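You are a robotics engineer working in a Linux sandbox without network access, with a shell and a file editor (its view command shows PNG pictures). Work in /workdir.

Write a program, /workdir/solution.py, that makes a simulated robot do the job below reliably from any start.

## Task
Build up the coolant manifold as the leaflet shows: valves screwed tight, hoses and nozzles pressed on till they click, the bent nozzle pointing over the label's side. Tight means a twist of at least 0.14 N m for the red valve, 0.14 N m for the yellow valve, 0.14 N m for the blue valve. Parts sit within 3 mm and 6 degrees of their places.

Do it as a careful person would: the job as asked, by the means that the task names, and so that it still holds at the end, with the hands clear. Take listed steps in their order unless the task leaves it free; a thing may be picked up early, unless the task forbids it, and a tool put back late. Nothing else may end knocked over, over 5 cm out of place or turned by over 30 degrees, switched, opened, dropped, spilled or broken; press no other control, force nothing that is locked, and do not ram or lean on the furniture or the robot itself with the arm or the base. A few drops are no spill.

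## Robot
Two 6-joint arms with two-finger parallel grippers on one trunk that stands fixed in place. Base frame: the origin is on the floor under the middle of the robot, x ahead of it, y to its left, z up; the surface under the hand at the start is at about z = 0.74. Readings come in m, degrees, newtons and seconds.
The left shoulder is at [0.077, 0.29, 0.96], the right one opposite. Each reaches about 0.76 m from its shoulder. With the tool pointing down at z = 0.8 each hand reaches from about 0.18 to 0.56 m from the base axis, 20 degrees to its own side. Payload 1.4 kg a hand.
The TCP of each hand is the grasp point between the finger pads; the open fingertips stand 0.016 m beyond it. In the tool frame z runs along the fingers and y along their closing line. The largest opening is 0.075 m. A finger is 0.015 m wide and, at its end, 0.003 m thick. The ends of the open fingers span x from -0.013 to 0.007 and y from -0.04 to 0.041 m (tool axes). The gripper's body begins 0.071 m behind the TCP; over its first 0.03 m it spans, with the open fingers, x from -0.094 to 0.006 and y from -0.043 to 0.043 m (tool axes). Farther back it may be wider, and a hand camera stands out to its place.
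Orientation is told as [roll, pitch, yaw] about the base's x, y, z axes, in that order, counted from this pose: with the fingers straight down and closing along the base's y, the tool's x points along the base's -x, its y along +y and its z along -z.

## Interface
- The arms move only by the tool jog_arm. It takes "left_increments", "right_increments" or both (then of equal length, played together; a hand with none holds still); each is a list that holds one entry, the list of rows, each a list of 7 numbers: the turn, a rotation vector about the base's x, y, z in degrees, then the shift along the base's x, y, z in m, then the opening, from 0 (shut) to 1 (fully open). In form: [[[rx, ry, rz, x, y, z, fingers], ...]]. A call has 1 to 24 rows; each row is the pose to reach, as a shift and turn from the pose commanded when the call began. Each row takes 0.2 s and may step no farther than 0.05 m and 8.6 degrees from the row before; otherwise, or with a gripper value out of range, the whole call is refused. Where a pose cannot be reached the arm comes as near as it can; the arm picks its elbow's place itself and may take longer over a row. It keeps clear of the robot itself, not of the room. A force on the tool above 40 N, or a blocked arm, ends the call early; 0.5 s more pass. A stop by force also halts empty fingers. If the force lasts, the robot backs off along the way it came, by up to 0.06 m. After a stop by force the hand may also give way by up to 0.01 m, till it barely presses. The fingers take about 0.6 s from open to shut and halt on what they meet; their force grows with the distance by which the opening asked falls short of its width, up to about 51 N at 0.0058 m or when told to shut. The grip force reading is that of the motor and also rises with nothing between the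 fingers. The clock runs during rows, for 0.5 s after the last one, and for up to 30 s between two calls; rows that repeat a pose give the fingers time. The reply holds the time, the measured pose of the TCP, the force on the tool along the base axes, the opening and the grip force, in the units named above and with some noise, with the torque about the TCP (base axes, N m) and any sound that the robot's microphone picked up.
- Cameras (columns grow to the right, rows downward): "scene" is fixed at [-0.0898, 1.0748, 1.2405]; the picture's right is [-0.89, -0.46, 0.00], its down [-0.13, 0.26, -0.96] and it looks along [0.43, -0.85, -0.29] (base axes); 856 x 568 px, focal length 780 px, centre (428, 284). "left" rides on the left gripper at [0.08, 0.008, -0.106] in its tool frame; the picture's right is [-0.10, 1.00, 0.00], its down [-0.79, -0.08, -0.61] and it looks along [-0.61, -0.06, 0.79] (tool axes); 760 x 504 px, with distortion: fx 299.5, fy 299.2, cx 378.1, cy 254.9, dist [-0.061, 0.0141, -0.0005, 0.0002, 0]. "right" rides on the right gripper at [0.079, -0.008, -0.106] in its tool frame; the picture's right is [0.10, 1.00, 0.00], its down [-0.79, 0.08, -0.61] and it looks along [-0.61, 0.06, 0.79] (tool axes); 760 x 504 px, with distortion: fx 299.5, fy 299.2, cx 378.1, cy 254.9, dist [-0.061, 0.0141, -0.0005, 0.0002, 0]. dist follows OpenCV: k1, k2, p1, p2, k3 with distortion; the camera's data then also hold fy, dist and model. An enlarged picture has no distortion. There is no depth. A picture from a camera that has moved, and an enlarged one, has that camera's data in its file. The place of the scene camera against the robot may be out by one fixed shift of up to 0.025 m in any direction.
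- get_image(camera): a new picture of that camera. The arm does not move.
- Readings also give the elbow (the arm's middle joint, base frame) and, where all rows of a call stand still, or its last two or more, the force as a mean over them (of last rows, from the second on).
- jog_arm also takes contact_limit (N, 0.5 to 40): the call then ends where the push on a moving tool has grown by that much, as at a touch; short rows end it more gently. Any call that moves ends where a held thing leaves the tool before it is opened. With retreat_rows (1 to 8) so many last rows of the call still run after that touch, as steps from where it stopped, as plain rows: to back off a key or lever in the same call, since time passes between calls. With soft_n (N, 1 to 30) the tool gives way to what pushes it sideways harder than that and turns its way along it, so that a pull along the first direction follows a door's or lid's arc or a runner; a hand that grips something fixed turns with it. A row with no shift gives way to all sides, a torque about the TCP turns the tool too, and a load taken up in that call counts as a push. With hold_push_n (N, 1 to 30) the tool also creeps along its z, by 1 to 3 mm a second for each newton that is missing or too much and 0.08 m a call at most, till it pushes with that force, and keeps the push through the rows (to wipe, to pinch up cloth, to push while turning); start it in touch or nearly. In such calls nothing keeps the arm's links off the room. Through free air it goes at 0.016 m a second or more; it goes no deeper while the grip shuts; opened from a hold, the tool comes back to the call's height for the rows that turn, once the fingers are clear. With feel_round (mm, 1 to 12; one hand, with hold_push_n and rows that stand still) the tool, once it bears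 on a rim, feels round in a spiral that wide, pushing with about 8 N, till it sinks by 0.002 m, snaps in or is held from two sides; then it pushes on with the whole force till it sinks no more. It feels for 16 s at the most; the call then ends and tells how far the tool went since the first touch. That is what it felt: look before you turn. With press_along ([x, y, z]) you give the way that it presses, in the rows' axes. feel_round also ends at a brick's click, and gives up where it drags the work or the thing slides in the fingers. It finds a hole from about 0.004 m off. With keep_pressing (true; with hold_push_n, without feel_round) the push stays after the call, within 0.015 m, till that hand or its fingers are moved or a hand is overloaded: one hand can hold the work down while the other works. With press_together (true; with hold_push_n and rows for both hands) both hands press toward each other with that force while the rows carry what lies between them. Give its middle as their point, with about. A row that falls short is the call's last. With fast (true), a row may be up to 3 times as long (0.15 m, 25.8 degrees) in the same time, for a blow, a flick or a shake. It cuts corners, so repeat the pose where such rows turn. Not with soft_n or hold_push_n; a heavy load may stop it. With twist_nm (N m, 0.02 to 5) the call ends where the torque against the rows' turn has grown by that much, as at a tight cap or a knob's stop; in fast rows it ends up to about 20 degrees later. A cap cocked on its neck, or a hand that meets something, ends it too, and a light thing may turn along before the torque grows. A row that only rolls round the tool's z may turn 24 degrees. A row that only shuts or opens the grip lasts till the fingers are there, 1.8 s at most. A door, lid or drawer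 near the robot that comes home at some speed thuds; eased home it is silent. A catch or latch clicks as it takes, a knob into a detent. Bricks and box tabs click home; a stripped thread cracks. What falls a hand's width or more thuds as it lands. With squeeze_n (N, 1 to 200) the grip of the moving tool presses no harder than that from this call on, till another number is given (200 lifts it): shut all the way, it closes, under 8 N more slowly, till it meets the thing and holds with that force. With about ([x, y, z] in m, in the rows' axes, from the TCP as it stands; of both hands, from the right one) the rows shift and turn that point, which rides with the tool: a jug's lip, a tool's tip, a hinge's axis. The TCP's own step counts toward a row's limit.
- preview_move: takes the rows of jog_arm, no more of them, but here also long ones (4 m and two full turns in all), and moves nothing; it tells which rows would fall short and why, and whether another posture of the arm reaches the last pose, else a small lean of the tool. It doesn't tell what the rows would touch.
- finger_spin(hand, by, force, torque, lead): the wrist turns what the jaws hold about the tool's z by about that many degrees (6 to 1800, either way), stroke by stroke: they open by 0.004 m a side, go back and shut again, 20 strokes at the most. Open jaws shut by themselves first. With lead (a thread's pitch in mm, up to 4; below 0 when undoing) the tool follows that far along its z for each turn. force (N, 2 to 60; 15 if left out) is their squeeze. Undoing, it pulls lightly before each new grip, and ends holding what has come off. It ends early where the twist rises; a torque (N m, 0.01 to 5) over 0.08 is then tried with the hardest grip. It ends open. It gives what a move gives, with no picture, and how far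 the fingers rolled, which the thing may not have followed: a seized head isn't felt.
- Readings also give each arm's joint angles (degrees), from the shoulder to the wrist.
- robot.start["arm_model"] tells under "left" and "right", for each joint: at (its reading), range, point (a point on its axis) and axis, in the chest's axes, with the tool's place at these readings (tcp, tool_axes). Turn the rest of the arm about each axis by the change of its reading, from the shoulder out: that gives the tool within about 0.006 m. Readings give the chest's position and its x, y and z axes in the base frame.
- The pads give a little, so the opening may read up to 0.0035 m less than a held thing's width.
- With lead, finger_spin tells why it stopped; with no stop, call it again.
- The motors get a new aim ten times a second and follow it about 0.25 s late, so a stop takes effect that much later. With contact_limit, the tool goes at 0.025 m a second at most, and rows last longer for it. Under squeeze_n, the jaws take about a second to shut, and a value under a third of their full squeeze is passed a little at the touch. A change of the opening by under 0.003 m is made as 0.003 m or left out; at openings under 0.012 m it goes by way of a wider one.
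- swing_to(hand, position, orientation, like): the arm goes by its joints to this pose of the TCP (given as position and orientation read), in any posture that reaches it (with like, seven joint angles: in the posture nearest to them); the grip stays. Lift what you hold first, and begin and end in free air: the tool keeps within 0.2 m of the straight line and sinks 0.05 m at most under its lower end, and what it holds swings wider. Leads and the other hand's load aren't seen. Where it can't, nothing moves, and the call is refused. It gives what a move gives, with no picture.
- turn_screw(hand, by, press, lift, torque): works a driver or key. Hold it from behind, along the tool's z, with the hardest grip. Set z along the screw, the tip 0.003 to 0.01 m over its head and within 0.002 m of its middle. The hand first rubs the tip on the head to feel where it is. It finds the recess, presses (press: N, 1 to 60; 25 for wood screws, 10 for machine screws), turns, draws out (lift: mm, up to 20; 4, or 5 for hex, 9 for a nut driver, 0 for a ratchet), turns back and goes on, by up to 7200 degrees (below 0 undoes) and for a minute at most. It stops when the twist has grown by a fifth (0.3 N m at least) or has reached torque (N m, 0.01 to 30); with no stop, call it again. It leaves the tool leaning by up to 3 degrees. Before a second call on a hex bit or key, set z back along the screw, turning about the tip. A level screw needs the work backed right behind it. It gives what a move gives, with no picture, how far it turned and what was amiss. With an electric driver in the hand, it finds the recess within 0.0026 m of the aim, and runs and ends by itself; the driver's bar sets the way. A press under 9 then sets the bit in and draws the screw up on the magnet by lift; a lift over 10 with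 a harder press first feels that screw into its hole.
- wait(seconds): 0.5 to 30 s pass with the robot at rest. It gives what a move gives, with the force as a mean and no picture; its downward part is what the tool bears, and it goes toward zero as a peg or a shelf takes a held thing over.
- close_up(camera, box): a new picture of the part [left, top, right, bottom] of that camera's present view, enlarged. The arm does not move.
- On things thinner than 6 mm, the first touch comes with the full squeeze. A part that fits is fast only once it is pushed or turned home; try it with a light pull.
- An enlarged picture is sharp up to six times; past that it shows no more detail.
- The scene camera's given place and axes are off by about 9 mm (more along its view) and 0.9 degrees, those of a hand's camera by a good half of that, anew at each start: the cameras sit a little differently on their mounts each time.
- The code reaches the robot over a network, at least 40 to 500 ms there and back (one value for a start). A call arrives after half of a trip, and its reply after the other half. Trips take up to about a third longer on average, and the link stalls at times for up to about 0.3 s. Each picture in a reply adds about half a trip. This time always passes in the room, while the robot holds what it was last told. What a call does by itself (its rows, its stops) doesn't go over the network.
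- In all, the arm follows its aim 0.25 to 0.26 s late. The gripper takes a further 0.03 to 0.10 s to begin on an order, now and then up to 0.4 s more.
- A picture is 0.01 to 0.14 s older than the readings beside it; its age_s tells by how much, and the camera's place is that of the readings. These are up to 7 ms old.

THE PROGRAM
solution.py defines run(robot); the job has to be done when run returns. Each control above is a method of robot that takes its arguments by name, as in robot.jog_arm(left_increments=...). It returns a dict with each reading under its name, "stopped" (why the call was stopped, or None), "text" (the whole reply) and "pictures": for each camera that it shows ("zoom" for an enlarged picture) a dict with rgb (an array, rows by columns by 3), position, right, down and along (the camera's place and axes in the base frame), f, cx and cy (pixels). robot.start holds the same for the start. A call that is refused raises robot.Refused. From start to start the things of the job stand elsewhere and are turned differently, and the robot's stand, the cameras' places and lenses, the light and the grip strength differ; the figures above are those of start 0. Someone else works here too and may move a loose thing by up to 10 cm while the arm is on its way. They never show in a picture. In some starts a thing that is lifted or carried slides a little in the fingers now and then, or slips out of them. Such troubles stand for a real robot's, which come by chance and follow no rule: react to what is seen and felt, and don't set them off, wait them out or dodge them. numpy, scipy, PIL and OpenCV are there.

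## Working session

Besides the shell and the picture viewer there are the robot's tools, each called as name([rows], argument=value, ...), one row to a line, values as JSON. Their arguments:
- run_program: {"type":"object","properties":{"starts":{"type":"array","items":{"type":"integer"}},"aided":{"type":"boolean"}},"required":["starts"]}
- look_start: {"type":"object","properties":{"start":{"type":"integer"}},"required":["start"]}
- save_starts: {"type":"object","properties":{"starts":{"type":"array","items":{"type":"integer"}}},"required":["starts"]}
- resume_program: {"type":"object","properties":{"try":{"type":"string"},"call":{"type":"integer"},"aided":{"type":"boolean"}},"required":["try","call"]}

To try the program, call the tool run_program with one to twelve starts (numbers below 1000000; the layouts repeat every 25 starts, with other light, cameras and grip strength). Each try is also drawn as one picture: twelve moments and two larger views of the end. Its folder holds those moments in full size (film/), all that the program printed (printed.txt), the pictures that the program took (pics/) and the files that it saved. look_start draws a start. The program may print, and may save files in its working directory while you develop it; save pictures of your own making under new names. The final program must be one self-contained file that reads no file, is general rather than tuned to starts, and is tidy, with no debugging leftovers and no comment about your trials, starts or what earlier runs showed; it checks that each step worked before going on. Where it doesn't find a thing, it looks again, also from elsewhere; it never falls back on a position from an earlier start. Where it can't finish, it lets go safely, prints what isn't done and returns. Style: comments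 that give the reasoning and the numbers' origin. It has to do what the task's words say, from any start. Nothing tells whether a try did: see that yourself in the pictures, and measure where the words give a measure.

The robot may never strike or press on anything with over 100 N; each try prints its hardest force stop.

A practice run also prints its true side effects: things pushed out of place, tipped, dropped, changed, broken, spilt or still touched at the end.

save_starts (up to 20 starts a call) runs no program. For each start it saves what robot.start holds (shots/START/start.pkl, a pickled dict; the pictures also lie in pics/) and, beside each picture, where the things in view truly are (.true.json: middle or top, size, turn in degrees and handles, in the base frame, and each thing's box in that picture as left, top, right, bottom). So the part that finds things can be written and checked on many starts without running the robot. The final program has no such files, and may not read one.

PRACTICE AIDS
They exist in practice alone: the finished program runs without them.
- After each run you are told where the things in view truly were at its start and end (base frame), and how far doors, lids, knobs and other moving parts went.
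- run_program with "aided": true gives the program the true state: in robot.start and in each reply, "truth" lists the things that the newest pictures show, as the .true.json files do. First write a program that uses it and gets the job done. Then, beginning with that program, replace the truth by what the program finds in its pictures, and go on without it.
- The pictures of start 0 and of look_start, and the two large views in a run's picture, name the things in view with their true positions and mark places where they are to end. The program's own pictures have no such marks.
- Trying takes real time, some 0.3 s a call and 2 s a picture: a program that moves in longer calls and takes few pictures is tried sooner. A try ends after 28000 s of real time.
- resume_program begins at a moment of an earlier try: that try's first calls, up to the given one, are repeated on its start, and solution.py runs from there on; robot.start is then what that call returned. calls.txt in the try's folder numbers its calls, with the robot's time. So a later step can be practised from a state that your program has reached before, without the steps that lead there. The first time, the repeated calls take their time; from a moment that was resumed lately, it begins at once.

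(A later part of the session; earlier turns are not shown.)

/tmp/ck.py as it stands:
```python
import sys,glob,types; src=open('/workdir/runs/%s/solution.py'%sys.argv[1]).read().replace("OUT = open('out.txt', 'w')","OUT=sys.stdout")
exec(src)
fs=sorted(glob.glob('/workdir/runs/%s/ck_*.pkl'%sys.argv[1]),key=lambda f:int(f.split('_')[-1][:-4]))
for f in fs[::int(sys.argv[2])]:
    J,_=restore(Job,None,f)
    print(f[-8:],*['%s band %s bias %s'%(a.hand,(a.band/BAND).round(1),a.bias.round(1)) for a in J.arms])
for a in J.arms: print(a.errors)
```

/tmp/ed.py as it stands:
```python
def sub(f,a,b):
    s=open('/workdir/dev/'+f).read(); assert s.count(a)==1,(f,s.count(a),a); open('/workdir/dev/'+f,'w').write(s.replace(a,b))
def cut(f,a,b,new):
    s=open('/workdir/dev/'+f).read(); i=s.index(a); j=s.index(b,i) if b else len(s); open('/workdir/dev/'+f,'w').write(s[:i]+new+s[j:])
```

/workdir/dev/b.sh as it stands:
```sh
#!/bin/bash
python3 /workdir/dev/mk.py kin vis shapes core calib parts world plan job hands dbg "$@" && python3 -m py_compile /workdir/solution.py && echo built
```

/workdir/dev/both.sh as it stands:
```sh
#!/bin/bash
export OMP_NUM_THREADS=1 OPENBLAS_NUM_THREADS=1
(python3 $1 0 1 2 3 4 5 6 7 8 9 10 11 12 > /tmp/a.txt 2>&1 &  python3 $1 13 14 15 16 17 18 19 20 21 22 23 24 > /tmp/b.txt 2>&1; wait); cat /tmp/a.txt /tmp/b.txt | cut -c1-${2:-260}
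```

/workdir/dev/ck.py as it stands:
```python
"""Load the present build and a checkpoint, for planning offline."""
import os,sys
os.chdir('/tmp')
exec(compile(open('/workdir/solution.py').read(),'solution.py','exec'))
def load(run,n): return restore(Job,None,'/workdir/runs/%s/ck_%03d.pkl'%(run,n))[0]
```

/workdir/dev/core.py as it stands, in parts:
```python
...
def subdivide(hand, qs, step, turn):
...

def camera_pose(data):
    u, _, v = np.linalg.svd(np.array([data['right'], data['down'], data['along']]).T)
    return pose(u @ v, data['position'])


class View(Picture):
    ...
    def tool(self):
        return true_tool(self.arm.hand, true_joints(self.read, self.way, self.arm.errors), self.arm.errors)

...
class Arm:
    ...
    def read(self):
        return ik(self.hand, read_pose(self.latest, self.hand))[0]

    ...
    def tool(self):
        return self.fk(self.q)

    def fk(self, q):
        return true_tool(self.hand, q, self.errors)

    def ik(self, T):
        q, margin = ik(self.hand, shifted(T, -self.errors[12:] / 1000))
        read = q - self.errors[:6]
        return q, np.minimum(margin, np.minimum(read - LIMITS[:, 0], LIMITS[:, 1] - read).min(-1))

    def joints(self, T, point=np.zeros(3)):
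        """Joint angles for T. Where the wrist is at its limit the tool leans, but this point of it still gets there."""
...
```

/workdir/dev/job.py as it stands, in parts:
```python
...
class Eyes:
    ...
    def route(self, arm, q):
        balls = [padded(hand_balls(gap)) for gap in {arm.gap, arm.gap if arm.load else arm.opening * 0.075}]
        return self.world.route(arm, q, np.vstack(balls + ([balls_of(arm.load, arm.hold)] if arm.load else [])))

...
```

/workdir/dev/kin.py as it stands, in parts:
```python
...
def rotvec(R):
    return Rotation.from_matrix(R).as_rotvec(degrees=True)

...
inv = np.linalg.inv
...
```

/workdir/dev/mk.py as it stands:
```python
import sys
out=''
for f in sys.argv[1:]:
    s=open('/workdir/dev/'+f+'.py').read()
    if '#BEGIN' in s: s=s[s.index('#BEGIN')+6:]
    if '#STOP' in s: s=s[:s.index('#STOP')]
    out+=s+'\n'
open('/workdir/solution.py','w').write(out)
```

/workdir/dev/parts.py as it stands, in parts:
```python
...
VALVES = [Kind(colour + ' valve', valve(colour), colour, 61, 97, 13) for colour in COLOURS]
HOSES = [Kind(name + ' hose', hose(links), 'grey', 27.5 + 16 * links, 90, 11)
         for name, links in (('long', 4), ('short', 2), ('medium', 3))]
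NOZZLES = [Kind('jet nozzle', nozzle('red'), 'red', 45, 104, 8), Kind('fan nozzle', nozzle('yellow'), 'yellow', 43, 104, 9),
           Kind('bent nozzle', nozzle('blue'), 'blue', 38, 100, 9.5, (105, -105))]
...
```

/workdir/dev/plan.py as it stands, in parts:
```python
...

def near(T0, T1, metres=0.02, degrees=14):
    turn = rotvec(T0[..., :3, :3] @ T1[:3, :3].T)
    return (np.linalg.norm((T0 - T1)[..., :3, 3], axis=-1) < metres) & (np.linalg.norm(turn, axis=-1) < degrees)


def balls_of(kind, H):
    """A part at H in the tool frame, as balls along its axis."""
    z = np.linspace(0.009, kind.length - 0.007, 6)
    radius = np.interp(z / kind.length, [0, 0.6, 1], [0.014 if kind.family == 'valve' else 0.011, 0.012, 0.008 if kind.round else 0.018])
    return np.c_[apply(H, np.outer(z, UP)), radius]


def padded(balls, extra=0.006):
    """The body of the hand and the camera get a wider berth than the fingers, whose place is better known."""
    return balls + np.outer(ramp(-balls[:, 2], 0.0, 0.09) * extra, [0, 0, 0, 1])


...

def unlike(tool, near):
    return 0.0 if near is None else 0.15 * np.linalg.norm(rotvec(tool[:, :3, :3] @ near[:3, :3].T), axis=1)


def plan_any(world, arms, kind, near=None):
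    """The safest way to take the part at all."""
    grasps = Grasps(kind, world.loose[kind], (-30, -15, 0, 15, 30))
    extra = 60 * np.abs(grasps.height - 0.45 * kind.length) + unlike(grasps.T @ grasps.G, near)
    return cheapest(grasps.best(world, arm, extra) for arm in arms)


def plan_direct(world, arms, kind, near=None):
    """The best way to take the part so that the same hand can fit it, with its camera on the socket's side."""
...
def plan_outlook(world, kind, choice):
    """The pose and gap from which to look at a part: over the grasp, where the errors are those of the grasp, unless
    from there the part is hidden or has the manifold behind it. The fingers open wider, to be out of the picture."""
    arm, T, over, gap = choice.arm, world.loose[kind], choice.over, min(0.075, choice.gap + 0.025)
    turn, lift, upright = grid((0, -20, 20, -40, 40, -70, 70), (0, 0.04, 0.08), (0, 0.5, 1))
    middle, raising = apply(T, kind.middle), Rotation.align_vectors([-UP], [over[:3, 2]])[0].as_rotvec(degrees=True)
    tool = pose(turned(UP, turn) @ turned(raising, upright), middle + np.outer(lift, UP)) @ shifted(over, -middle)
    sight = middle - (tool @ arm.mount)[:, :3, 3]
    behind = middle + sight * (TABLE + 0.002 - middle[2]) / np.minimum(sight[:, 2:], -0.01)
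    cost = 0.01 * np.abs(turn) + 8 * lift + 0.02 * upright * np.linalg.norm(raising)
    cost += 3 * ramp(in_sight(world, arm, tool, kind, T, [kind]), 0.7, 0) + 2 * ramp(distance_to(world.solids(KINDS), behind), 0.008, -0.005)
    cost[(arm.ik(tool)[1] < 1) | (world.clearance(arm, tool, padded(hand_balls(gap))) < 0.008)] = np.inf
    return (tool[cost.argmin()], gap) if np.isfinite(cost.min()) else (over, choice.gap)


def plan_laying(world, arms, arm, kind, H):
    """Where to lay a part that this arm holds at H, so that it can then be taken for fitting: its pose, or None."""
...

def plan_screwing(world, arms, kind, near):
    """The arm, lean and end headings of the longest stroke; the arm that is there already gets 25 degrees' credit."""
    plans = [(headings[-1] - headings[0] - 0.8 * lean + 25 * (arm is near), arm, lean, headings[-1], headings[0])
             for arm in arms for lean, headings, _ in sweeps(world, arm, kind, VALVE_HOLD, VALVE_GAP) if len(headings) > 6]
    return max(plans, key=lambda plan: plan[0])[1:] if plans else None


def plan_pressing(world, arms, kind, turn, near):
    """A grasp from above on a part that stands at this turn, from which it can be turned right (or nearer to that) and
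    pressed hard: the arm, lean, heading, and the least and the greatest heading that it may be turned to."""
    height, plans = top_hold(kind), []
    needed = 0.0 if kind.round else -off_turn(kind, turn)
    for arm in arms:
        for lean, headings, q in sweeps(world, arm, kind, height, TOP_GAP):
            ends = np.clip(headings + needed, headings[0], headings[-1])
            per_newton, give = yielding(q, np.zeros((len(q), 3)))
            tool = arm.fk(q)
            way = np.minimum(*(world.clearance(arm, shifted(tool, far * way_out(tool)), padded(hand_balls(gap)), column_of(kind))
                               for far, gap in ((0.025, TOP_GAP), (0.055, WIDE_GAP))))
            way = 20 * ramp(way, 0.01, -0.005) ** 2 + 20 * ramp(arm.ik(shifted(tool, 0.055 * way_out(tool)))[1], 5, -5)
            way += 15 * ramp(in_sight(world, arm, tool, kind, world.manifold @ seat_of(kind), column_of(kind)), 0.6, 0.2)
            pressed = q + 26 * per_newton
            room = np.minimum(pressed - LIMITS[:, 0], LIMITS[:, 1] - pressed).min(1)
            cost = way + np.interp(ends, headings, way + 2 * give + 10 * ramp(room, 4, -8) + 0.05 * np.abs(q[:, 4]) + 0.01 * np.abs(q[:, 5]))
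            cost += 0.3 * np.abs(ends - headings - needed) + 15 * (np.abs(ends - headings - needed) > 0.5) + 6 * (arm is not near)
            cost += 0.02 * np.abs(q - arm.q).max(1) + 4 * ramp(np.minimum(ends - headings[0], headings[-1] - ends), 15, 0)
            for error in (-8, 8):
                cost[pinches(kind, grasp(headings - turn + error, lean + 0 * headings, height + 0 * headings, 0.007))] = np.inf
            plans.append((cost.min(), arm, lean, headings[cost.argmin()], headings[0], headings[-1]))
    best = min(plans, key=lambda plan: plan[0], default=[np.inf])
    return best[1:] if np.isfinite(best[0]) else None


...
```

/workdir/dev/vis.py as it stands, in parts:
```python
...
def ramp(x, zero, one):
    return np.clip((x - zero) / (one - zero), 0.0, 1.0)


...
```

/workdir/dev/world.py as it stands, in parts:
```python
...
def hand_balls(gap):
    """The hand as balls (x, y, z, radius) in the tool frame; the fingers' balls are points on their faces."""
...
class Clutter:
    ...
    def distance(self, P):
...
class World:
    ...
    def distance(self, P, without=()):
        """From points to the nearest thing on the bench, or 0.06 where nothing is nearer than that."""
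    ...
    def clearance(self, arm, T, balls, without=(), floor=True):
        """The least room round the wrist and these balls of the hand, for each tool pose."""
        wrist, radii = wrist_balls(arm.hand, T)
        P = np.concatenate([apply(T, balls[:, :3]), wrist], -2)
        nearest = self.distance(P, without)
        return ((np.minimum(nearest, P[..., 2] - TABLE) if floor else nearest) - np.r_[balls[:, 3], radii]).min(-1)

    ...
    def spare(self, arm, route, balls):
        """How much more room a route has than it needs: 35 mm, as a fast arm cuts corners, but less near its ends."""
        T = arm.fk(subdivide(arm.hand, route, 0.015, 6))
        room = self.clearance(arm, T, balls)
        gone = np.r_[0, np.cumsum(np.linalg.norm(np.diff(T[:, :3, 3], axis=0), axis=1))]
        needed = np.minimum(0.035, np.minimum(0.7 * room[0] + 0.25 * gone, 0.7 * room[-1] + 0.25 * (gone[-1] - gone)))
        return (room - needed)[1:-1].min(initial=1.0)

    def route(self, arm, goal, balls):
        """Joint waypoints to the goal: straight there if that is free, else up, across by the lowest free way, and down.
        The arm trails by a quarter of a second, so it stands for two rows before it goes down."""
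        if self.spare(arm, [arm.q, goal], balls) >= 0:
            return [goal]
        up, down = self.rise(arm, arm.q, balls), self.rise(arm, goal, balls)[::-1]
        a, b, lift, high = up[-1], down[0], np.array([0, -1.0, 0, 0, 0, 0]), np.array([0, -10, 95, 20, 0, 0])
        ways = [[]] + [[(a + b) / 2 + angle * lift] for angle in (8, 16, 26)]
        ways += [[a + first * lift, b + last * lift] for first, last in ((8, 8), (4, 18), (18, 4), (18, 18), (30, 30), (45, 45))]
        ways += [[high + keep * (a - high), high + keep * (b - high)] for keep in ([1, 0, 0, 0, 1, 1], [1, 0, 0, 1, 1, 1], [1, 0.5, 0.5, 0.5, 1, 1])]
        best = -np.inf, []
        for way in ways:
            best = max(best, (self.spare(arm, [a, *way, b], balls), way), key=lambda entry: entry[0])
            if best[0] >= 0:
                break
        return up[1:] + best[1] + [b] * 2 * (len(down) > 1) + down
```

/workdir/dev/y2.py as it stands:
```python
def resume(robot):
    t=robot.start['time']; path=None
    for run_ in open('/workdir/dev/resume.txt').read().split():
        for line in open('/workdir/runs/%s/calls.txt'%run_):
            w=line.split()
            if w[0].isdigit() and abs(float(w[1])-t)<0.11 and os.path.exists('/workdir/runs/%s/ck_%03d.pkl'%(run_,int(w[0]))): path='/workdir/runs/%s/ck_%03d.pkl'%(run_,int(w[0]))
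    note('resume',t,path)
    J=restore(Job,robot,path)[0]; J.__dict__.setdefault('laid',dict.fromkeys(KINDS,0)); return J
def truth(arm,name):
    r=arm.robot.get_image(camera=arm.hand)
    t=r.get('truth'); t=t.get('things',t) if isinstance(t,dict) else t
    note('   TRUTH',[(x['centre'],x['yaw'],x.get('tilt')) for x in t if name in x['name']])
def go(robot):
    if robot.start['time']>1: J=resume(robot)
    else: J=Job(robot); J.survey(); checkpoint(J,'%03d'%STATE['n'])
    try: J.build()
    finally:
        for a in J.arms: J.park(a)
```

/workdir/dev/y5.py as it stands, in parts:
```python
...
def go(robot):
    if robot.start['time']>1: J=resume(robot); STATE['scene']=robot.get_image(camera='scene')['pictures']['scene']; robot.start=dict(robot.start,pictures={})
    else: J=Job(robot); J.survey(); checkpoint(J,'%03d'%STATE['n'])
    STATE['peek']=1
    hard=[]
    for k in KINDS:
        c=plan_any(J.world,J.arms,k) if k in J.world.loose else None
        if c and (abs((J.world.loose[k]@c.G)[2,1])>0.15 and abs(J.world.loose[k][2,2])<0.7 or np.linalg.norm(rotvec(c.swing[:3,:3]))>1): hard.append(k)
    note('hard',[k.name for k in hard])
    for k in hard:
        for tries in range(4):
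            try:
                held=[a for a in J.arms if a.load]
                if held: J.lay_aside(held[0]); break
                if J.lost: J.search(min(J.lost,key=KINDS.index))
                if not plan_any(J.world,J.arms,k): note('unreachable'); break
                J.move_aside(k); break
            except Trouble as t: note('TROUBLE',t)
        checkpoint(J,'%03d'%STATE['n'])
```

```bash
cd /workdir/dev; python3 - <<'E'
import re
s=open('plan.py').read()
s=s.replace("def unlike(tool, near):\n    return 0.0 if near is None else 0.15 * np.linalg.norm(rotvec(tool[:, :3, :3] @ near[:3, :3].T), axis=1)","def unlike(tool, aimed):\n    return 0.0 if aimed is None else 0.15 * np.linalg.norm(rotvec(tool[:, :3, :3] @ aimed[:3, :3].T), axis=1)")
s=s.replace("kind, near=None)","kind, aimed=None)").replace("grasps.G, near)","grasps.G, aimed)").replace("kind, near):","kind, present):").replace("turn, near):","turn, present):").replace("(arm is near)","(arm is present)").replace("(arm is not near)","(arm is not present)")
open('plan.py','w').write(s)
E
sed -i 's/abs((J.world.loose\[k\]@c.G)\[2,1\])/abs(c.tool[2,1])/; s/rotvec(c.swing\[:3,:3\])/rotvec((inv(J.world.loose[k])@c.gripped)[:3,:3])/' y5.py
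export OMP_NUM_THREADS=1; (timeout 400 python3 dry.py -v 12 > /tmp/d5.txt 2>&1 & timeout 400 python3 dry.py -v 14 > /tmp/d13.txt 2>&1; wait); tail -1 /tmp/d5.txt; tail -1 /tmp/d13.txt; grep early /tmp/d5.txt /tmp/d13.txt | head -8 | cut -c1-120
```

```text
L12 ok cpu 92 sim 1034 calls 481 lays 6 above 5 early ['medium hose'] risky [] trouble [] touch []
L14 ok cpu 48 sim 1060 calls 493 lays 6 above 5 early ['fan nozzle'] risky [] trouble [] touch ['short hose/advance.pick -0', 'short hose/advance.pick -1', 'short hose/advance.pick 0', 'short hose/advance.pick 1']
/tmp/d5.txt:[0 0] early medium hose 0.15149999999999997 9.64344163278555
/tmp/d5.txt:L12 ok cpu 92 sim 1034 calls 481 lays 6 above 5 early ['medium hose'] risky [] trouble [] touch []
/tmp/d13.txt:[0 0] early fan nozzle 2.5870747645748784 6.651012393431936
/tmp/d13.txt:L14 ok cpu 48 sim 1060 calls 493 lays 6 above 5 early ['fan nozzle'] risky [] trouble [] touch ['short hose
```

```bash
cd /workdir/dev; ./b.sh y2; sed -i "s/J.__dict__.setdefault('laid',dict.fromkeys(KINDS,0)); return J/J.world.__dict__.setdefault('blocked',[]); return J/" y2.py; ./b.sh y2; echo "056_start412 056_start414 056_start408" > resume.txt; grep "short\|early" /tmp/d5.txt | cut -c1-150 | head; cat > /tmp/t7.py <<'E'
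exec(open('/workdir/dev/ck.py').read())
import time
for run_,n,k in (('056_start414',498,NOZZLES[1]),('056_start412',346,HOSES[1]),('056_start412',49,HOSES[1])):
    J=load(run_,n); w=J.world; w.blocked=[]
    c=plan_any(w,J.arms,k); arm=c.arm; T=w.loose[k]; tool=c.tool; over=c.over
    out,gap=plan_outlook(w,k,c)
    print(arm.hand,c.cost,c.gap,gap,tool[:3,3],out[:3,3],rotvec(out[:3,:3]@over[:3,:3].T),arm.ik(tool)[0])
    arm.opening=gap/0.075
    t=time.time(); r=J.route(arm,arm.joints(out)); print(time.time()-t,len(r))
    P=arm.fk(subdivide(arm.hand,[arm.q]+r,0.025,9)); print(np.round(1000*w.clearance(arm,P,padded(hand_balls(gap))))[-22:])
E
python3 /tmp/t7.py
```

```text
built
built
[0 0] early medium hose 0.15149999999999997 9.64344163278555
[266 633] next short hose 56.2 12.6
[269 644] pick short hose left cost 12.6 gap 0.074 slant 7 lean 90 skew 0 q [-43.  41. 121. -23. -31. -21.]
[275 657] lay short hose [300.    -0.   751.04] heading -60 q [-47.  44.  97.  39.  -5. -66.]
[282 672] next short hose 1.8 0.4
[285 682] pick short hose right cost 1.8 gap 0.036 slant 0 lean 55 skew 0 q [ 33.  43. 116.  19. -35.  94.]
[291 692] put short hose [0.04] [350.]
[303 711] above short hose right 10.0 30.0 -60.0 45.0
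L12 ok cpu 92 sim 1034 calls 481 lays 6 above 5 early ['medium hose'] risky [] trouble [] touch []
right 6.682428645348573 0.036 0.061 [ 0.41 -0.04  0.76] [ 0.41 -0.03  0.85] [ -0.   0. -20.] [ 35.67  35.91 115.91  -2.19 -14.15 -44.32]
0.045472145080566406 9
[32. 41. 55. 44. 42. 52. 50. 46. 46. 46. 30. 17. 13. 11.]
left 11.649831475105959 0.0735 0.075 [0.42 0.05 0.76] [0.42 0.05 0.84] [  0.  -0. -40.] [-37.84  36.89 124.66 -24.29 -17.67 -26.41]
0.015293359756469727 1
[56. 56. 56. 56. 56. 56. 56. 56. 56. 56. 56. 56. 56. 56. 56. 56. 56. 44. 30. 25. 31.  8.]
left 10.10666259937624 0.0735 0.075 [0.42 0.05 0.76] [0.44 0.05 0.81] [ 4.75 17.31 -0.  ] [-35.29  37.29 115.82  -7.34 -11.54 -28.36]
0.011626243591308594 1
[56. 56. 56. 56. 56. 56. 56. 56. 56. 56. 56. 56. 56. 56. 56. 56. 56. 56. 41. 30. 25. 20.]
```

```bash
cd /workdir/dev; python3 - <<'E'
import sys; sys.path.insert(0,'/tmp')
from ed import *
sub('world.py',"        if self.spare(arm, [arm.q, goal], balls) >= 0:","        if near(arm.tool, arm.fk(goal), 0.06, 45) and self.spare(arm, [arm.q, goal], balls) >= 0:")
sub('world.py',"straight there if that is free, else up,","straight there if that is short and free, else up,")
cut('plan.py',"def near(T0","def balls_of","")
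sub('core.py',"def camera_pose(","""def near(T0, T1, metres=0.02, degrees=14):
    turn = rotvec(T0[..., :3, :3] @ T1[:3, :3].T)
    return (np.linalg.norm((T0 - T1)[..., :3, 3], axis=-1) < metres) & (np.linalg.norm(turn, axis=-1) < degrees)


def camera_pose(""")
sub('plan.py',"""    cost[(arm.ik(tool)[1] < 1) | (world.clearance(arm, tool, padded(hand_balls(gap))) < 0.008)] = np.inf
""","""    room = world.clearance(arm, tool, padded(hand_balls(gap)))
    cost += np.where((arm.ik(tool)[1] > 1) & (room > 0.008), 1.5 * ramp(room, 0.02, 0.008), np.inf)
""")
sub('job.py',"for gap in {arm.gap, arm.gap if arm.load else arm.opening * 0.075}]","for gap in ([arm.gap] if arm.load else {0.01, arm.gap, arm.opening * 0.075})]")
E
./b.sh y2; python3 /tmp/t7.py; grep -n "^346 \|^498 " ../runs/056_start41[24]/calls.txt
```

```text
built
right 6.682428645348573 0.036 0.061 [ 0.41 -0.04  0.76] [ 0.4  -0.03  0.85] [  0.   0. -40.] [ 35.67  35.91 115.91  -2.19 -14.15 -44.32]
0.04989171028137207 10
[32. 41. 55. 56. 56. 56. 56. 56. 56. 53. 53. 53. 37. 27. 22. 19.]
left 11.649831475105959 0.0735 0.075 [0.42 0.05 0.76] [0.42 0.05 0.88] [0. 0. 0.] [-37.84  36.89 124.66 -24.29 -17.67 -26.41]
0.05121183395385742 7
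[56. 56. 56. 56. 56. 56. 56. 56. 56. 56. 56. 56. 53. 47. 51. 55. 55. 55. 44. 37. 32. 32.]
left 10.10666259937624 0.0735 0.075 [0.42 0.05 0.76] [0.44 0.05 0.81] [ 4.75 17.31 -0.  ] [-35.29  37.29 115.82  -7.34 -11.54 -28.36]
0.04276013374328613 5
[56. 56. 56. 56. 56. 56. 56. 56. 56. 56. 56. 56. 56. 56. 56. 56. 56. 54. 54. 54. 37. 20.]
../runs/056_start412/calls.txt:346:346 706.3 s jog_arm
../runs/056_start414/calls.txt:346:346 676.4 s jog_arm
../runs/056_start414/calls.txt:498:498 895.0 s jog_arm
```

resume_program(try="056_start412", call=346)

```text
start 412: the program ran to its end; ended at 1158 s after 268 calls; force stops 0; side effects: none; picture: runs/057_start412/film.png
truly, at the start (base frame, m): red valve middle [0.327, 0.057, 0.753], turned -28.0 degrees; long jointed hose middle [0.58, -0.36, 0.798], turned -90.0 degrees; jet nozzle middle [0.679, -0.255, 0.748], turned -26.0 degrees; yellow valve middle [0.608, 0.297, 0.753], turned 22.0 degrees; short jointed hose middle [0.444, 0.045, 0.751], turned 90.0 degrees; fan nozzle middle [0.511, -0.466, 0.749], turned 3.0 degrees; blue valve middle [0.589, 0.126, 0.753], turned 175.0 degrees; medium jointed hose middle [0.571, -0.016, 0.751], turned 13.0 degrees; bent nozzle middle [0.407, -0.148, 0.749], turned 178.0 degrees; valve block middle [0.47, 0.23, 0.748], turned -90.0 degrees; hose board middle [0.58, -0.3, 0.751], turned -90.0 degrees; scrap tray middle [0.46, 0.46, 0.754], turned -90.0 degrees
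truly, at the end (base frame, m): red valve middle [0.48, 0.045, 0.804], turned 85.0 degrees; long jointed hose middle [0.48, 0.045, 0.868], turned 1.0 degrees; jet nozzle middle [0.48, 0.045, 0.924], turned -127.0 degrees; yellow valve middle [0.48, -0.03, 0.804], turned 94.0 degrees; short jointed hose middle [0.48, -0.03, 0.852], turned -26.0 degrees; fan nozzle middle [0.48, -0.03, 0.891], turned 91.0 degrees; blue valve middle [0.48, -0.105, 0.804], turned -150.0 degrees; medium jointed hose middle [0.48, -0.105, 0.86], turned -142.0 degrees; bent nozzle middle [0.474, -0.105, 0.905], turned -90.0 degrees; scrap tray middle [0.46, 0.46, 0.754], turned -90.0 degrees; cone head middle [0.44, 0.62, 0.784], turned -90.0 degrees; valve block middle [0.47, 0.23, 0.748], turned -90.0 degrees; rusty bearing middle [0.54, 0.63, 0.746], turned -90.0 degrees; hose board middle [0.578, -0.301, 0.751], turned -91.0 degrees
short hose: the short hose is not where it was
```

resume_program(try="056_start414", call=498)

```text
start 414: the program ran to its end; ended at 1134 s after 146 calls; force stops 0; side effects: none; picture: runs/058_start414/film.png
truly, at the start (base frame, m): red valve middle [0.536, 0.202, 0.753], turned -151.0 degrees; long jointed hose middle [0.568, -0.304, 0.798], turned -87.0 degrees; jet nozzle middle [0.376, -0.16, 0.748], turned -147.0 degrees; yellow valve middle [0.552, 0.097, 0.753], turned -14.0 degrees; short jointed hose middle [0.621, -0.069, 0.751], turned -9.0 degrees; fan nozzle middle [0.431, -0.015, 0.749], turned 169.0 degrees; blue valve middle [0.37, 0.15, 0.753], turned -78.0 degrees; medium jointed hose middle [0.556, -0.421, 0.751], turned -12.0 degrees; bent nozzle middle [0.497, -0.197, 0.749], turned 48.0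 degrees; valve block middle [0.47, 0.23, 0.748], turned -90.0 degrees; hose board middle [0.565, -0.244, 0.751], turned -87.0 degrees
truly, at the end (base frame, m): red valve middle [0.48, 0.045, 0.804], turned 128.0 degrees; long jointed hose middle [0.48, 0.045, 0.868], turned -117.0 degrees; jet nozzle middle [0.48, 0.045, 0.924], turned -175.0 degrees; yellow valve middle [0.48, -0.03, 0.804], turned 107.0 degrees; short jointed hose middle [0.48, -0.03, 0.852], turned 32.0 degrees; fan nozzle middle [0.48, -0.03, 0.891], turned 90.0 degrees; blue valve middle [0.48, -0.105, 0.804], turned 138.0 degrees; medium jointed hose middle [0.48, -0.105, 0.86], turned -152.0 degrees; bent nozzle middle [0.475, -0.105, 0.905], turned -90.0 degrees; scrap tray middle [0.46, 0.46, 0.754], turned -90.0 degrees; cone head middle [0.44, 0.62, 0.784], turned -90.0 degrees; valve block middle [0.47, 0.23, 0.748], turned -90.0 degrees; rusty bearing middle [0.54, 0.63, 0.746], turned -90.0 degrees; hose board middle [0.564, -0.244, 0.751], turned -88.0 degrees
```

```bash
cd /workdir/runs; grep -v "^\[[0-9]* [0-9]*s\]   " 057_start412/out.txt | cut -c1-170 | sed -n '2,14p'; grep -c "travel missed" 05[78]*/out.txt; cd ../dev; nohup ./both.sh dry.py 420 > /tmp/dry.txt 2>&1 &
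```

```text
[346 706s] next short hose 48.0 11.6
[349 730s] sight short hose True [0.81 0.94 0.43] [ 1.  -1.6 -0.1] tilt 90 z 750.7
[349 730s] pick short hose left cost 12.8 gap 0.074 slant -7 lean 100 skew 0 q [-38.  37. 125. -25. -17. -27.]
[356 744s] lay short hose [300.    -0.   751.04] heading -45 q [-43.  34. 117.  18.   0. -89.]
[363 762s] next short hose 2.5 0.4
[366 771s] doubt [-1.  0.  1.]
[366 771s] sight short hose False [-1.  0.  1.] [0. 0. 0.] tilt 90 z 756.3
[366 771s] TROUBLE the short hose is not where it was
[370 778s] found short hose [276.27 -31.9  752.87] [-24.13 -31.59  -3.45] [  0.84   0.9  368.6 ]
[370 778s] next short hose 2.2 0.4
[372 784s] sight short hose True [0.82 0.94 1.  ] [5.  3.8 0.8] tilt 91 z 753.7
[372 784s] pick short hose right cost 2.4 gap 0.036 slant 0 lean 55 skew 0 q [ 31.  45. 112.  31. -35.  76.]
[379 793s] held short hose 0.91 [ 0.7 -0.  -0.5 -0.6  0.3 -0.1] gap 0.0213
057_start412/out.txt:1
058_start414/out.txt:2
```

run_program(starts=[500,501,504,510,511,513,515,516,521,522,523,524])

```text
start 500: the simulator could not run this start; take another

start 501: the simulator could not run this start; take another

start 504: the simulator could not run this start; take another

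start 510: the simulator could not run this start; take another

start 511: the simulator could not run this start; take another

start 513: the simulator could not run this start; take another

start 515: the simulator could not run this start; take another

start 516: the simulator could not run this start; take another

start 521: the simulator could not run this start; take another

start 522: the simulator could not run this start; take another

start 523: the simulator could not run this start; take another

start 524: the simulator could not run this start; take another
```

```bash
free -m; df -h /workdir /tmp | cat; ps aux --sort=-%mem | head -5 | cut -c1-160; ls /workdir/runs | tail -4; du -sh /workdir/runs; cat /tmp/a.txt /tmp/b.txt | cut -c1-200; ls -la /workdir/solution.py
```

```text
               total        used        free      shared  buff/cache   available
Mem:            3984         568        3424          13         228        3416
Swap:              0           0           0
Filesystem      Size  Used Avail Use% Mounted on
/dev/vda        252G  7.4G   74G  10% /
/dev/vda        252G  7.4G   74G  10% /
USER       PID %CPU %MEM    VSZ   RSS TTY      STAT START   TIME COMMAND
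root         1  0.4  0.3  68396 15820 ?        S<Ll 05:41   2:29 /process_api --firecracker-init --addr 0.0.0.0:2024 --max-ws-buffer-size 32768 --block-local-co
059_start521
059_start522
059_start523
059_start524
5.5G	/workdir/runs
L0 ok cpu 60 sim 1035 calls 483 lays 5 above 5 early ['jet nozzle'] risky ['medium hose 16 s18'] trouble [] touch ['bent nozzle/advance.press_from_above 2', 'bent nozzle/press_from_above.let_go 1']
L1 ok cpu 2116 sim 1028 calls 482 lays 5 above 6 early ['yellow valve'] risky [] trouble [] touch ['bent nozzle/advance.press_from_above 1', 'bent nozzle/advance.press_from_above 2', 'bent nozzle/pres
L13 ok cpu 2184 sim 1116 calls 528 lays 8 above 5 early [] risky ['medium hose 13 s-18', 'fan nozzle 11 s17'] trouble [] touch ['fan nozzle/move_aside.pick -7', 'fan nozzle/move_aside.pick 2', 'medium
-rw-r--r-- 1 agent agent 121320 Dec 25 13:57 /workdir/solution.py
```

```bash
cd /workdir/runs; for d in 059_*; do echo "$d $(ls $d | wc -l) $(tail -1 $d/out.txt 2>/dev/null | cut -c1-100)"; done; ls -la 059_start500 | head -12; ls -la --time-style=full-iso 059_start500/out.txt 059_start524/out.txt; uptime
```

```text
059_start500 6 
059_start501 8 [49 75s] next red valve 2.4 0.6
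059_start504 6 
059_start510 8 [49 67s] early fan nozzle 0.6509999999999999 4.351
059_start511 8 [49 72s] early jet nozzle 1.8392831075191496 5.075760328099202
059_start513 8 [49 83s] next red valve None 1.3
059_start515 8 [49 66s] early short hose 0.7879304629229771 5.862018610818133
059_start516 8 [49 69s] next red valve None 2.1
059_start521 8 [49 68s] early short hose 0.37649999999999995 3.430949328920046
059_start522 8 [49 83s] early medium hose 8.763273441397203 18.500488397402876
059_start523 8 [49 71s] next red valve 10.4 0.8
059_start524 8 [49 85s] next red valve 14.6 0.6
total 164
drwxr-xr-x   4 agent agent   4096 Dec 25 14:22 .
drwxr-xr-x 148 agent agent   4096 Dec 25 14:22 ..
drwxr-xr-x   2 agent agent   4096 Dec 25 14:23 .link
-rw-r--r--   1 agent agent   2041 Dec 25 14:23 lags.txt
-rw-r--r--   1 agent agent      0 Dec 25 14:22 out.txt
drwxr-xr-x   2 agent agent   4096 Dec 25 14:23 pics
-rw-r--r--   1 agent agent      0 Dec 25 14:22 printed.txt
-rw-r--r--   1 agent agent  24472 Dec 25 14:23 replies.txt
-rw-r--r--   1 agent agent 121320 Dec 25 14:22 solution.py
-rw-r--r-- 1 agent agent  0 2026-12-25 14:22:24.729713777 +0000 059_start500/out.txt
-rw-r--r-- 1 agent agent 33 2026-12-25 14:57:03.505789755 +0000 059_start524/out.txt
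 14:57:47 up  9:15,  0 users,  load average: 9.55, 20.62, 21.70
```

```bash
cd /workdir/dev; cat mock.py | head -60; cat > /tmp/t9.py <<'E'
exec(open('/workdir/dev/ck.py').read())
import resource,time
def rss(t): print(t,resource.getrusage(resource.RUSAGE_SELF).ru_maxrss//1024,'MB',round(time.process_time(),1),flush=True)
rss('import')
J=load('056_start412',49); w=J.world; w.blocked=[]; rss('load')
w.distance(np.zeros((3,3))); rss('dist')
k=HOSES[2]
c=plan_any(w,J.arms,k); rss('any')
plan_direct(w,J.arms,VALVES[0]); rss('direct')
arm=c.arm; plan_laying(w,J.arms,arm,k,inv(c.tool)@c.gripped); rss('lay')
plan_screwing(w,J.arms,VALVES[0],arm); rss('screw')
plan_pressing(w,J.arms,NOZZLES[2],100,arm); rss('press')
E
OMP_NUM_THREADS=1 python3 /tmp/t9.py; dmesg 2>/dev/null | tail -5
```

```text
import sys,pickle,copy,runpy,os,numpy as np
sys.path.insert(0,'/workdir/dev')
from kin import *
class Mock:
    class Refused(Exception): pass
    def __init__(s,n):
        s.start=pickle.load(open(f'/workdir/shots/{n}/start.pkl','rb')); s.r={k:v for k,v in s.start.items() if k!='pictures'}
        s.start['truth']=__import__('lay').truth(n); s.start['truth']=list(s.start['truth'].values())
    def jog_arm(s,**kw):
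        r=dict(s.r)
        for h in SIDE:
            if h+'_increments' in kw:
                rows=np.array(kw[h+'_increments'][0]); assert len(rows)<=24
                prev=np.zeros(7)
                for x in rows:
                    assert np.linalg.norm(x[3:6]-prev[3:6])<=0.05 and np.linalg.norm(rotvec(rot(x[:3])@rot(prev[:3]).T))<=8.6; prev=x
                T=read_pose(r,h); R=rot(x[:3])@T[:3,:3]
                r[h+'_position']=list(T[:3,3]+x[3:6]); r[h+'_orientation']=list(Rotation.from_matrix(R@DOWN).as_euler('xyz',degrees=True)); r[h+'_finger_gap']=x[6]*0.075
        s.r=r; return r
    def wait(s,**kw): return s.r
    def get_image(s,camera): return {'pictures':{camera:dict(s.start['pictures'][camera])}}
    def close_up(s,camera,box): return {'pictures':{'zoom':dict(s.start['pictures'][camera])}}
if __name__=='__main__':
    os.makedirs('/tmp/mock',exist_ok=True); os.chdir('/tmp/mock')
    runpy.run_path('/workdir/solution.py')['run'](Mock(int(sys.argv[1]))); print('mock ok')
import 78 MB 0.5
load 86 MB 0.5
dist 112 MB 0.6
any 112 MB 0.8
direct 112 MB 1.0
lay 146 MB 5.6
screw 146 MB 5.8
press 146 MB 6.2
```

```bash
cd /workdir/dev; cat vis.py
```

```text
from kin import *
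#BEGIN
def ramp(x, zero, one):
    return np.clip((x - zero) / (one - zero), 0.0, 1.0)


def chroma(rgb):
    logs = np.log(rgb + 4.0)
    return logs[..., 0] - logs[..., 1], logs[..., 2] - logs[..., 1]


def likeness(rgb, colour, cast):
    u, v = chroma(rgb)
    u, v = u - cast[0], v - cast[1]
    hue, strength = np.degrees(np.arctan2(v, u)), np.hypot(u, v)
    green = -(0.86 * u + 0.51 * v)
    if colour == 'red':
        return ramp(hue, -40, -28) * ramp(hue, 30, 15) * ramp(strength, 0.2, 0.5)
    if colour == 'yellow':
        return ramp(hue, -115, -100) * ramp(hue, -58, -68) * ramp(strength, 0.35, 0.7)
    if colour == 'brass':
        return ramp(hue, -115, -100) * ramp(hue, -40, -52) * ramp(strength, 0.35, 0.7)
    if colour == 'blue':
        return ramp(hue, 85, 105) * ramp(hue, 170, 150) * ramp(strength, 0.15, 0.35)
    if colour == 'wood':
        return ramp(hue, -76, -68) * ramp(hue, -28, -38) * ramp(strength, 0.15, 0.3) * ramp(strength, 1.3, 1.0)
    if colour == 'bench':
        return ramp(green, 0.09, 0.16) * ramp(np.abs(0.51 * u - 0.86 * v), 0.22, 0.12)
    if colour == 'grey':
        return ramp(green, 0.18, 0.10) * ramp(strength, 0.28, 0.16)
    return np.ones_like(u)


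def colour_cast(rgb):
    smooth = cv2.blur(rgb.astype(np.float32), (3, 3))[::2, ::2]
    u, v = chroma(smooth)
    green = (u < -0.08) & (u > -0.45) & (v < -0.03) & (v > -0.4) & (smooth[..., 1] > 70)
    return np.array([np.median(u[green]) + 0.2, np.median(v[green]) + 0.12])


class Picture:
    def __init__(self, data, cast):
        self.rgb = data['rgb'].astype(np.float32)
        self.smooth = cv2.GaussianBlur(self.rgb, (0, 0), 0.7)
        self.size = np.array(self.rgb.shape[1::-1])
        self.f = np.array([data['f'], data.get('fy', data['f'])])
        self.centre = np.array([data['cx'], data['cy']]) - 0.5
        self.dist = data.get('dist')
        self.cast = cast
        self.maps = {}

    def project(self, P):
        xy = P[..., :2] / np.maximum(P[..., 2:], 0.005)
        if self.dist is not None:
            k1, k2, p1, p2, _ = self.dist
            x, y = xy[..., 0], xy[..., 1]
            r2 = np.minimum(x * x + y * y, 3.0)
            s = 1 + k1 * r2 + k2 * r2 * r2
            xy = np.stack([x * s + 2 * p1 * x * y + p2 * (r2 + 2 * x * x),
                           y * s + 2 * p2 * x * y + p1 * (r2 + 2 * y * y)], -1)
        return xy * self.f + self.centre

    def ray(self, uv):
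        uv = np.asarray(uv, float)
        xy = (uv - self.centre) / self.f
        for _ in range(6):
            P = np.concatenate([xy, np.ones_like(xy[..., :1])], -1)
            xy = xy + (uv - self.project(P)) / self.f
        return P

    def inside(self, uv, border=0):
        return ((uv >= border) & (uv <= self.size - 1 - border)).all(-1)

    def map(self, colour):
        if colour not in self.maps:
            self.maps[colour] = likeness(self.smooth, colour, self.cast).astype(np.float32)
        return self.maps[colour]


def sample(image, uv):
    uv = uv.astype(np.float32)
    return cv2.remap(image, uv[..., 0], uv[..., 1], cv2.INTER_LINEAR, borderMode=cv2.BORDER_REPLICATE)


def lathe(profile_mm, n=32):
    a = np.arange(n) * 2 * np.pi / n
    z, r = np.array(profile_mm, float).T / 1000
    r = r[:, None] * (1 + (1 - np.cos(np.pi / n)) * 2 / 3)
    return np.stack(np.broadcast_arrays(r * np.cos(a), r * np.sin(a), z[:, None]), -1).reshape(-1, 3)


def block(x, y, z):
    return np.array([[a, b, c] for a in x for b in y for c in z], float) / 1000


def placed(body, T):
    return [(apply(T, points), colour) for points, colour in body]


def draw(mask, uv, value=1):
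    hull = cv2.convexHull(np.clip(uv, -4000, 4000).astype(np.float32))
    cv2.fillConvexPoly(mask, np.round(hull * 8).astype(np.int32), value, shift=3)


def silhouette(picture, body, X):
    mask = np.zeros(picture.rgb.shape[:2], np.uint8)
    for points, _ in body:
        P = apply(X, points)
        P = P[P[:, 2] > 0.01]
        if len(P) > 3:
            draw(mask, picture.project(P))
    return mask


def outline(picture, body, X, hidden=None, count=260):
    rims = []
    mask = silhouette(picture, [piece for piece in body if piece[1] != 'metal'], X)
    for points, colour in body:
        P = apply(X, points)
        if colour is None or P[:, 2].min() < 0.02:
            continue
        order = cv2.convexHull((P[:, :2] / P[:, 2:]).astype(np.float32), returnPoints=False).ravel()
        ring = points[np.append(order, order[0])]
        run = np.append(0, np.cumsum(np.linalg.norm(np.diff(picture.project(apply(X, ring)), axis=0), axis=1)))
        rims.append((ring, run, colour))
    spacing = max(2.0, min(8.0, sum(run[-1] for _, run, _ in rims) / count))
    found = [np.zeros((0, 3)), np.zeros((0, 2)), np.zeros(0, 'U6')]
    for ring, run, colour in rims:
        at = np.arange(0.5 * spacing, run[-1], spacing)[:, None] + [0, -1, 1]
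        P = np.stack([np.interp(at, run, ring[:, k], period=run[-1]) for k in range(3)], -1)
        uv = picture.project(apply(X, P.reshape(-1, 3))).reshape(-1, 3, 2)
        along = unit(uv[:, 2] - uv[:, 1] + 1e-9)
        normal = np.stack([along[:, 1], -along[:, 0]], -1)
        keep = picture.inside(uv[:, 0], 4)
        x, y = np.clip(np.round(uv[:, 0] + 2.2 * normal), 0, picture.size - 1).astype(int).T
        keep &= mask[y, x] == 0
        if hidden is not None:
            keep &= hidden[y, x] == 0
        found = [np.concatenate(pair) for pair in zip(found, (P[keep, 0], normal[keep], np.full(keep.sum(), colour, 'U6')))]
    return found


def find_edges(picture, uv, normal, colours, reach, per_mm):
    deep = int(np.clip(2 * per_mm, 3, 20))
    steps = np.arange(-reach - deep - 1, reach + deep + 2)
    line = uv[:, None] + steps[:, None] * normal[:, None]
    along = normal[:, None, ::-1] * [1, -1]
    rgb = sum(sample(picture.smooth, line + k * along) for k in (-1, 0, 1)) / 3
    root = np.sqrt(rgb + 10)
    slope = np.linalg.norm(np.roll(root, -1, 1) - np.roll(root, 1, 1), axis=2)
    same = np.zeros(line.shape[:2])
    for colour in set(colours):
        same[colours == colour] = likeness(rgb[colours == colour], colour, picture.cast)

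    def at(values, offset):
        return values[:, deep + 1 + offset:][:, :2 * reach + 1]

    def most(values, offsets):
        return np.maximum.reduce([at(values, k) for k in offsets])

    before, here, after = at(slope, -1), at(slope, 0), at(slope, 1)
    sharp = np.maximum(here - np.minimum(at(slope, -3), at(slope, 3)), 0)
    coloured = (np.minimum(here / 1.2, 1 + here / 20) * (0.03 + most(same, range(-deep, -1)))
                * (1 - 0.93 * at(same, 3)))
    plain = (np.minimum(sharp / 0.5, 1 + sharp / 20) * (0.25 + 0.75 * most(same, range(-deep, -1)))
             * (1 - 0.5 * at(same, 3)))
    if deep > 5:
        plain *= 1 - 0.6 * ramp(most(slope, range(4, deep * 2 // 3 + 1)), 0.3, 0.7)
    score = np.where(np.isin(colours, ('grey', 'metal'))[:, None], plain, coloured)
    score *= (here >= before) & (here >= after) & (here > 0.2)
    offsets = np.arange(-reach, reach + 1)
    score *= np.exp(-0.75 * (offsets / reach) ** 2)
    best = score.argmax(1)
    rows = np.arange(len(best))
    a, b, c = before[rows, best], here[rows, best], after[rows, best]
    shift = offsets[best] + np.clip(0.5 * (a - c) / np.minimum(a - 2 * b + c, -1e-6), -0.5, 0.5)
    return shift, np.minimum(score[rows, best] * 2.5, 1.0)


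def nudge(X, step):
    return X @ pose(Rotation.from_rotvec(step[:3]).as_matrix(), step[3:])


def departure(X0, X):
    D = inv(X0) @ X
    return np.r_[Rotation.from_matrix(D[:3, :3]).as_rotvec(), D[:3, 3]]


def edge_terms(picture, body, X, hidden, reach):
    points, normal, colours = outline(picture, body, X, hidden)
    if not len(points):
        return np.zeros((0, 6)), np.zeros(0), np.zeros(0)
    uv = picture.project(apply(X, points))
    per_mm = picture.f[0] / np.median(apply(X, points)[:, 2]) / 1000
    shift, weight = find_edges(picture, uv, normal, colours, reach, per_mm)
    motions = [np.cross(axis, points) for axis in np.eye(3)] + list(np.eye(3))
    J = np.stack([((picture.project(apply(X, points + 1e-6 * m)) - uv) * normal).sum(1) / 1e-6 for m in motions], 1)
    return J, shift, weight


def fit(views, body, X, spread, reaches=(12, 8, 5, 3, 3, 3), X0=None):
    X0 = X if X0 is None else X0
    prior = inv(spread)
    for reach in reaches:
        J, shift, weight = (np.concatenate(t) for t in zip(*[edge_terms(p, body, X, h, reach) for p, h in views]))
        step, off = np.zeros(6), departure(X0, X)
        for scale in (reach, reach / 2, max(reach / 4, 0.7), max(reach / 6, 0.6)):
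            w = weight / (1 + ((shift - J @ step) / scale) ** 2) ** 2 / max(2.0, reach / 2) ** 2
            H = (J.T * w) @ J + prior
            step = np.linalg.solve(H, (J.T * w) @ shift - prior @ off)
        X = nudge(X, step)
    good = (np.abs(shift - J @ step) < 1.3) & (weight > 0.3)
    return X, inv(H), good.sum() / max(len(good), 20)
#END
def camera_pose(p):
    R=np.array([p['right'],p['down'],p['along']]).T; u,_,v=np.linalg.svd(R)
    return pose(u@v,p['position'])
def overlay(picture,body,X,hidden=None,img=None,reach=3):
    img=picture.rgb.astype('u1').copy() if img is None else img
    P,n,c=outline(picture,body,X,hidden)
    if not len(P): return img
    uv=picture.project(apply(X,P)); s,w=find_edges(picture,uv,n,c,reach,picture.f[0]/np.median(apply(X,P)[:,2])/1000)
    for a,b,ww in zip(uv,s,w): cv2.circle(img,tuple(np.round(a*8).astype(int)),10,(0,255,255) if abs(b)<1.3 and ww>.3 else (255,0,255),-1,shift=3)
    return img
```

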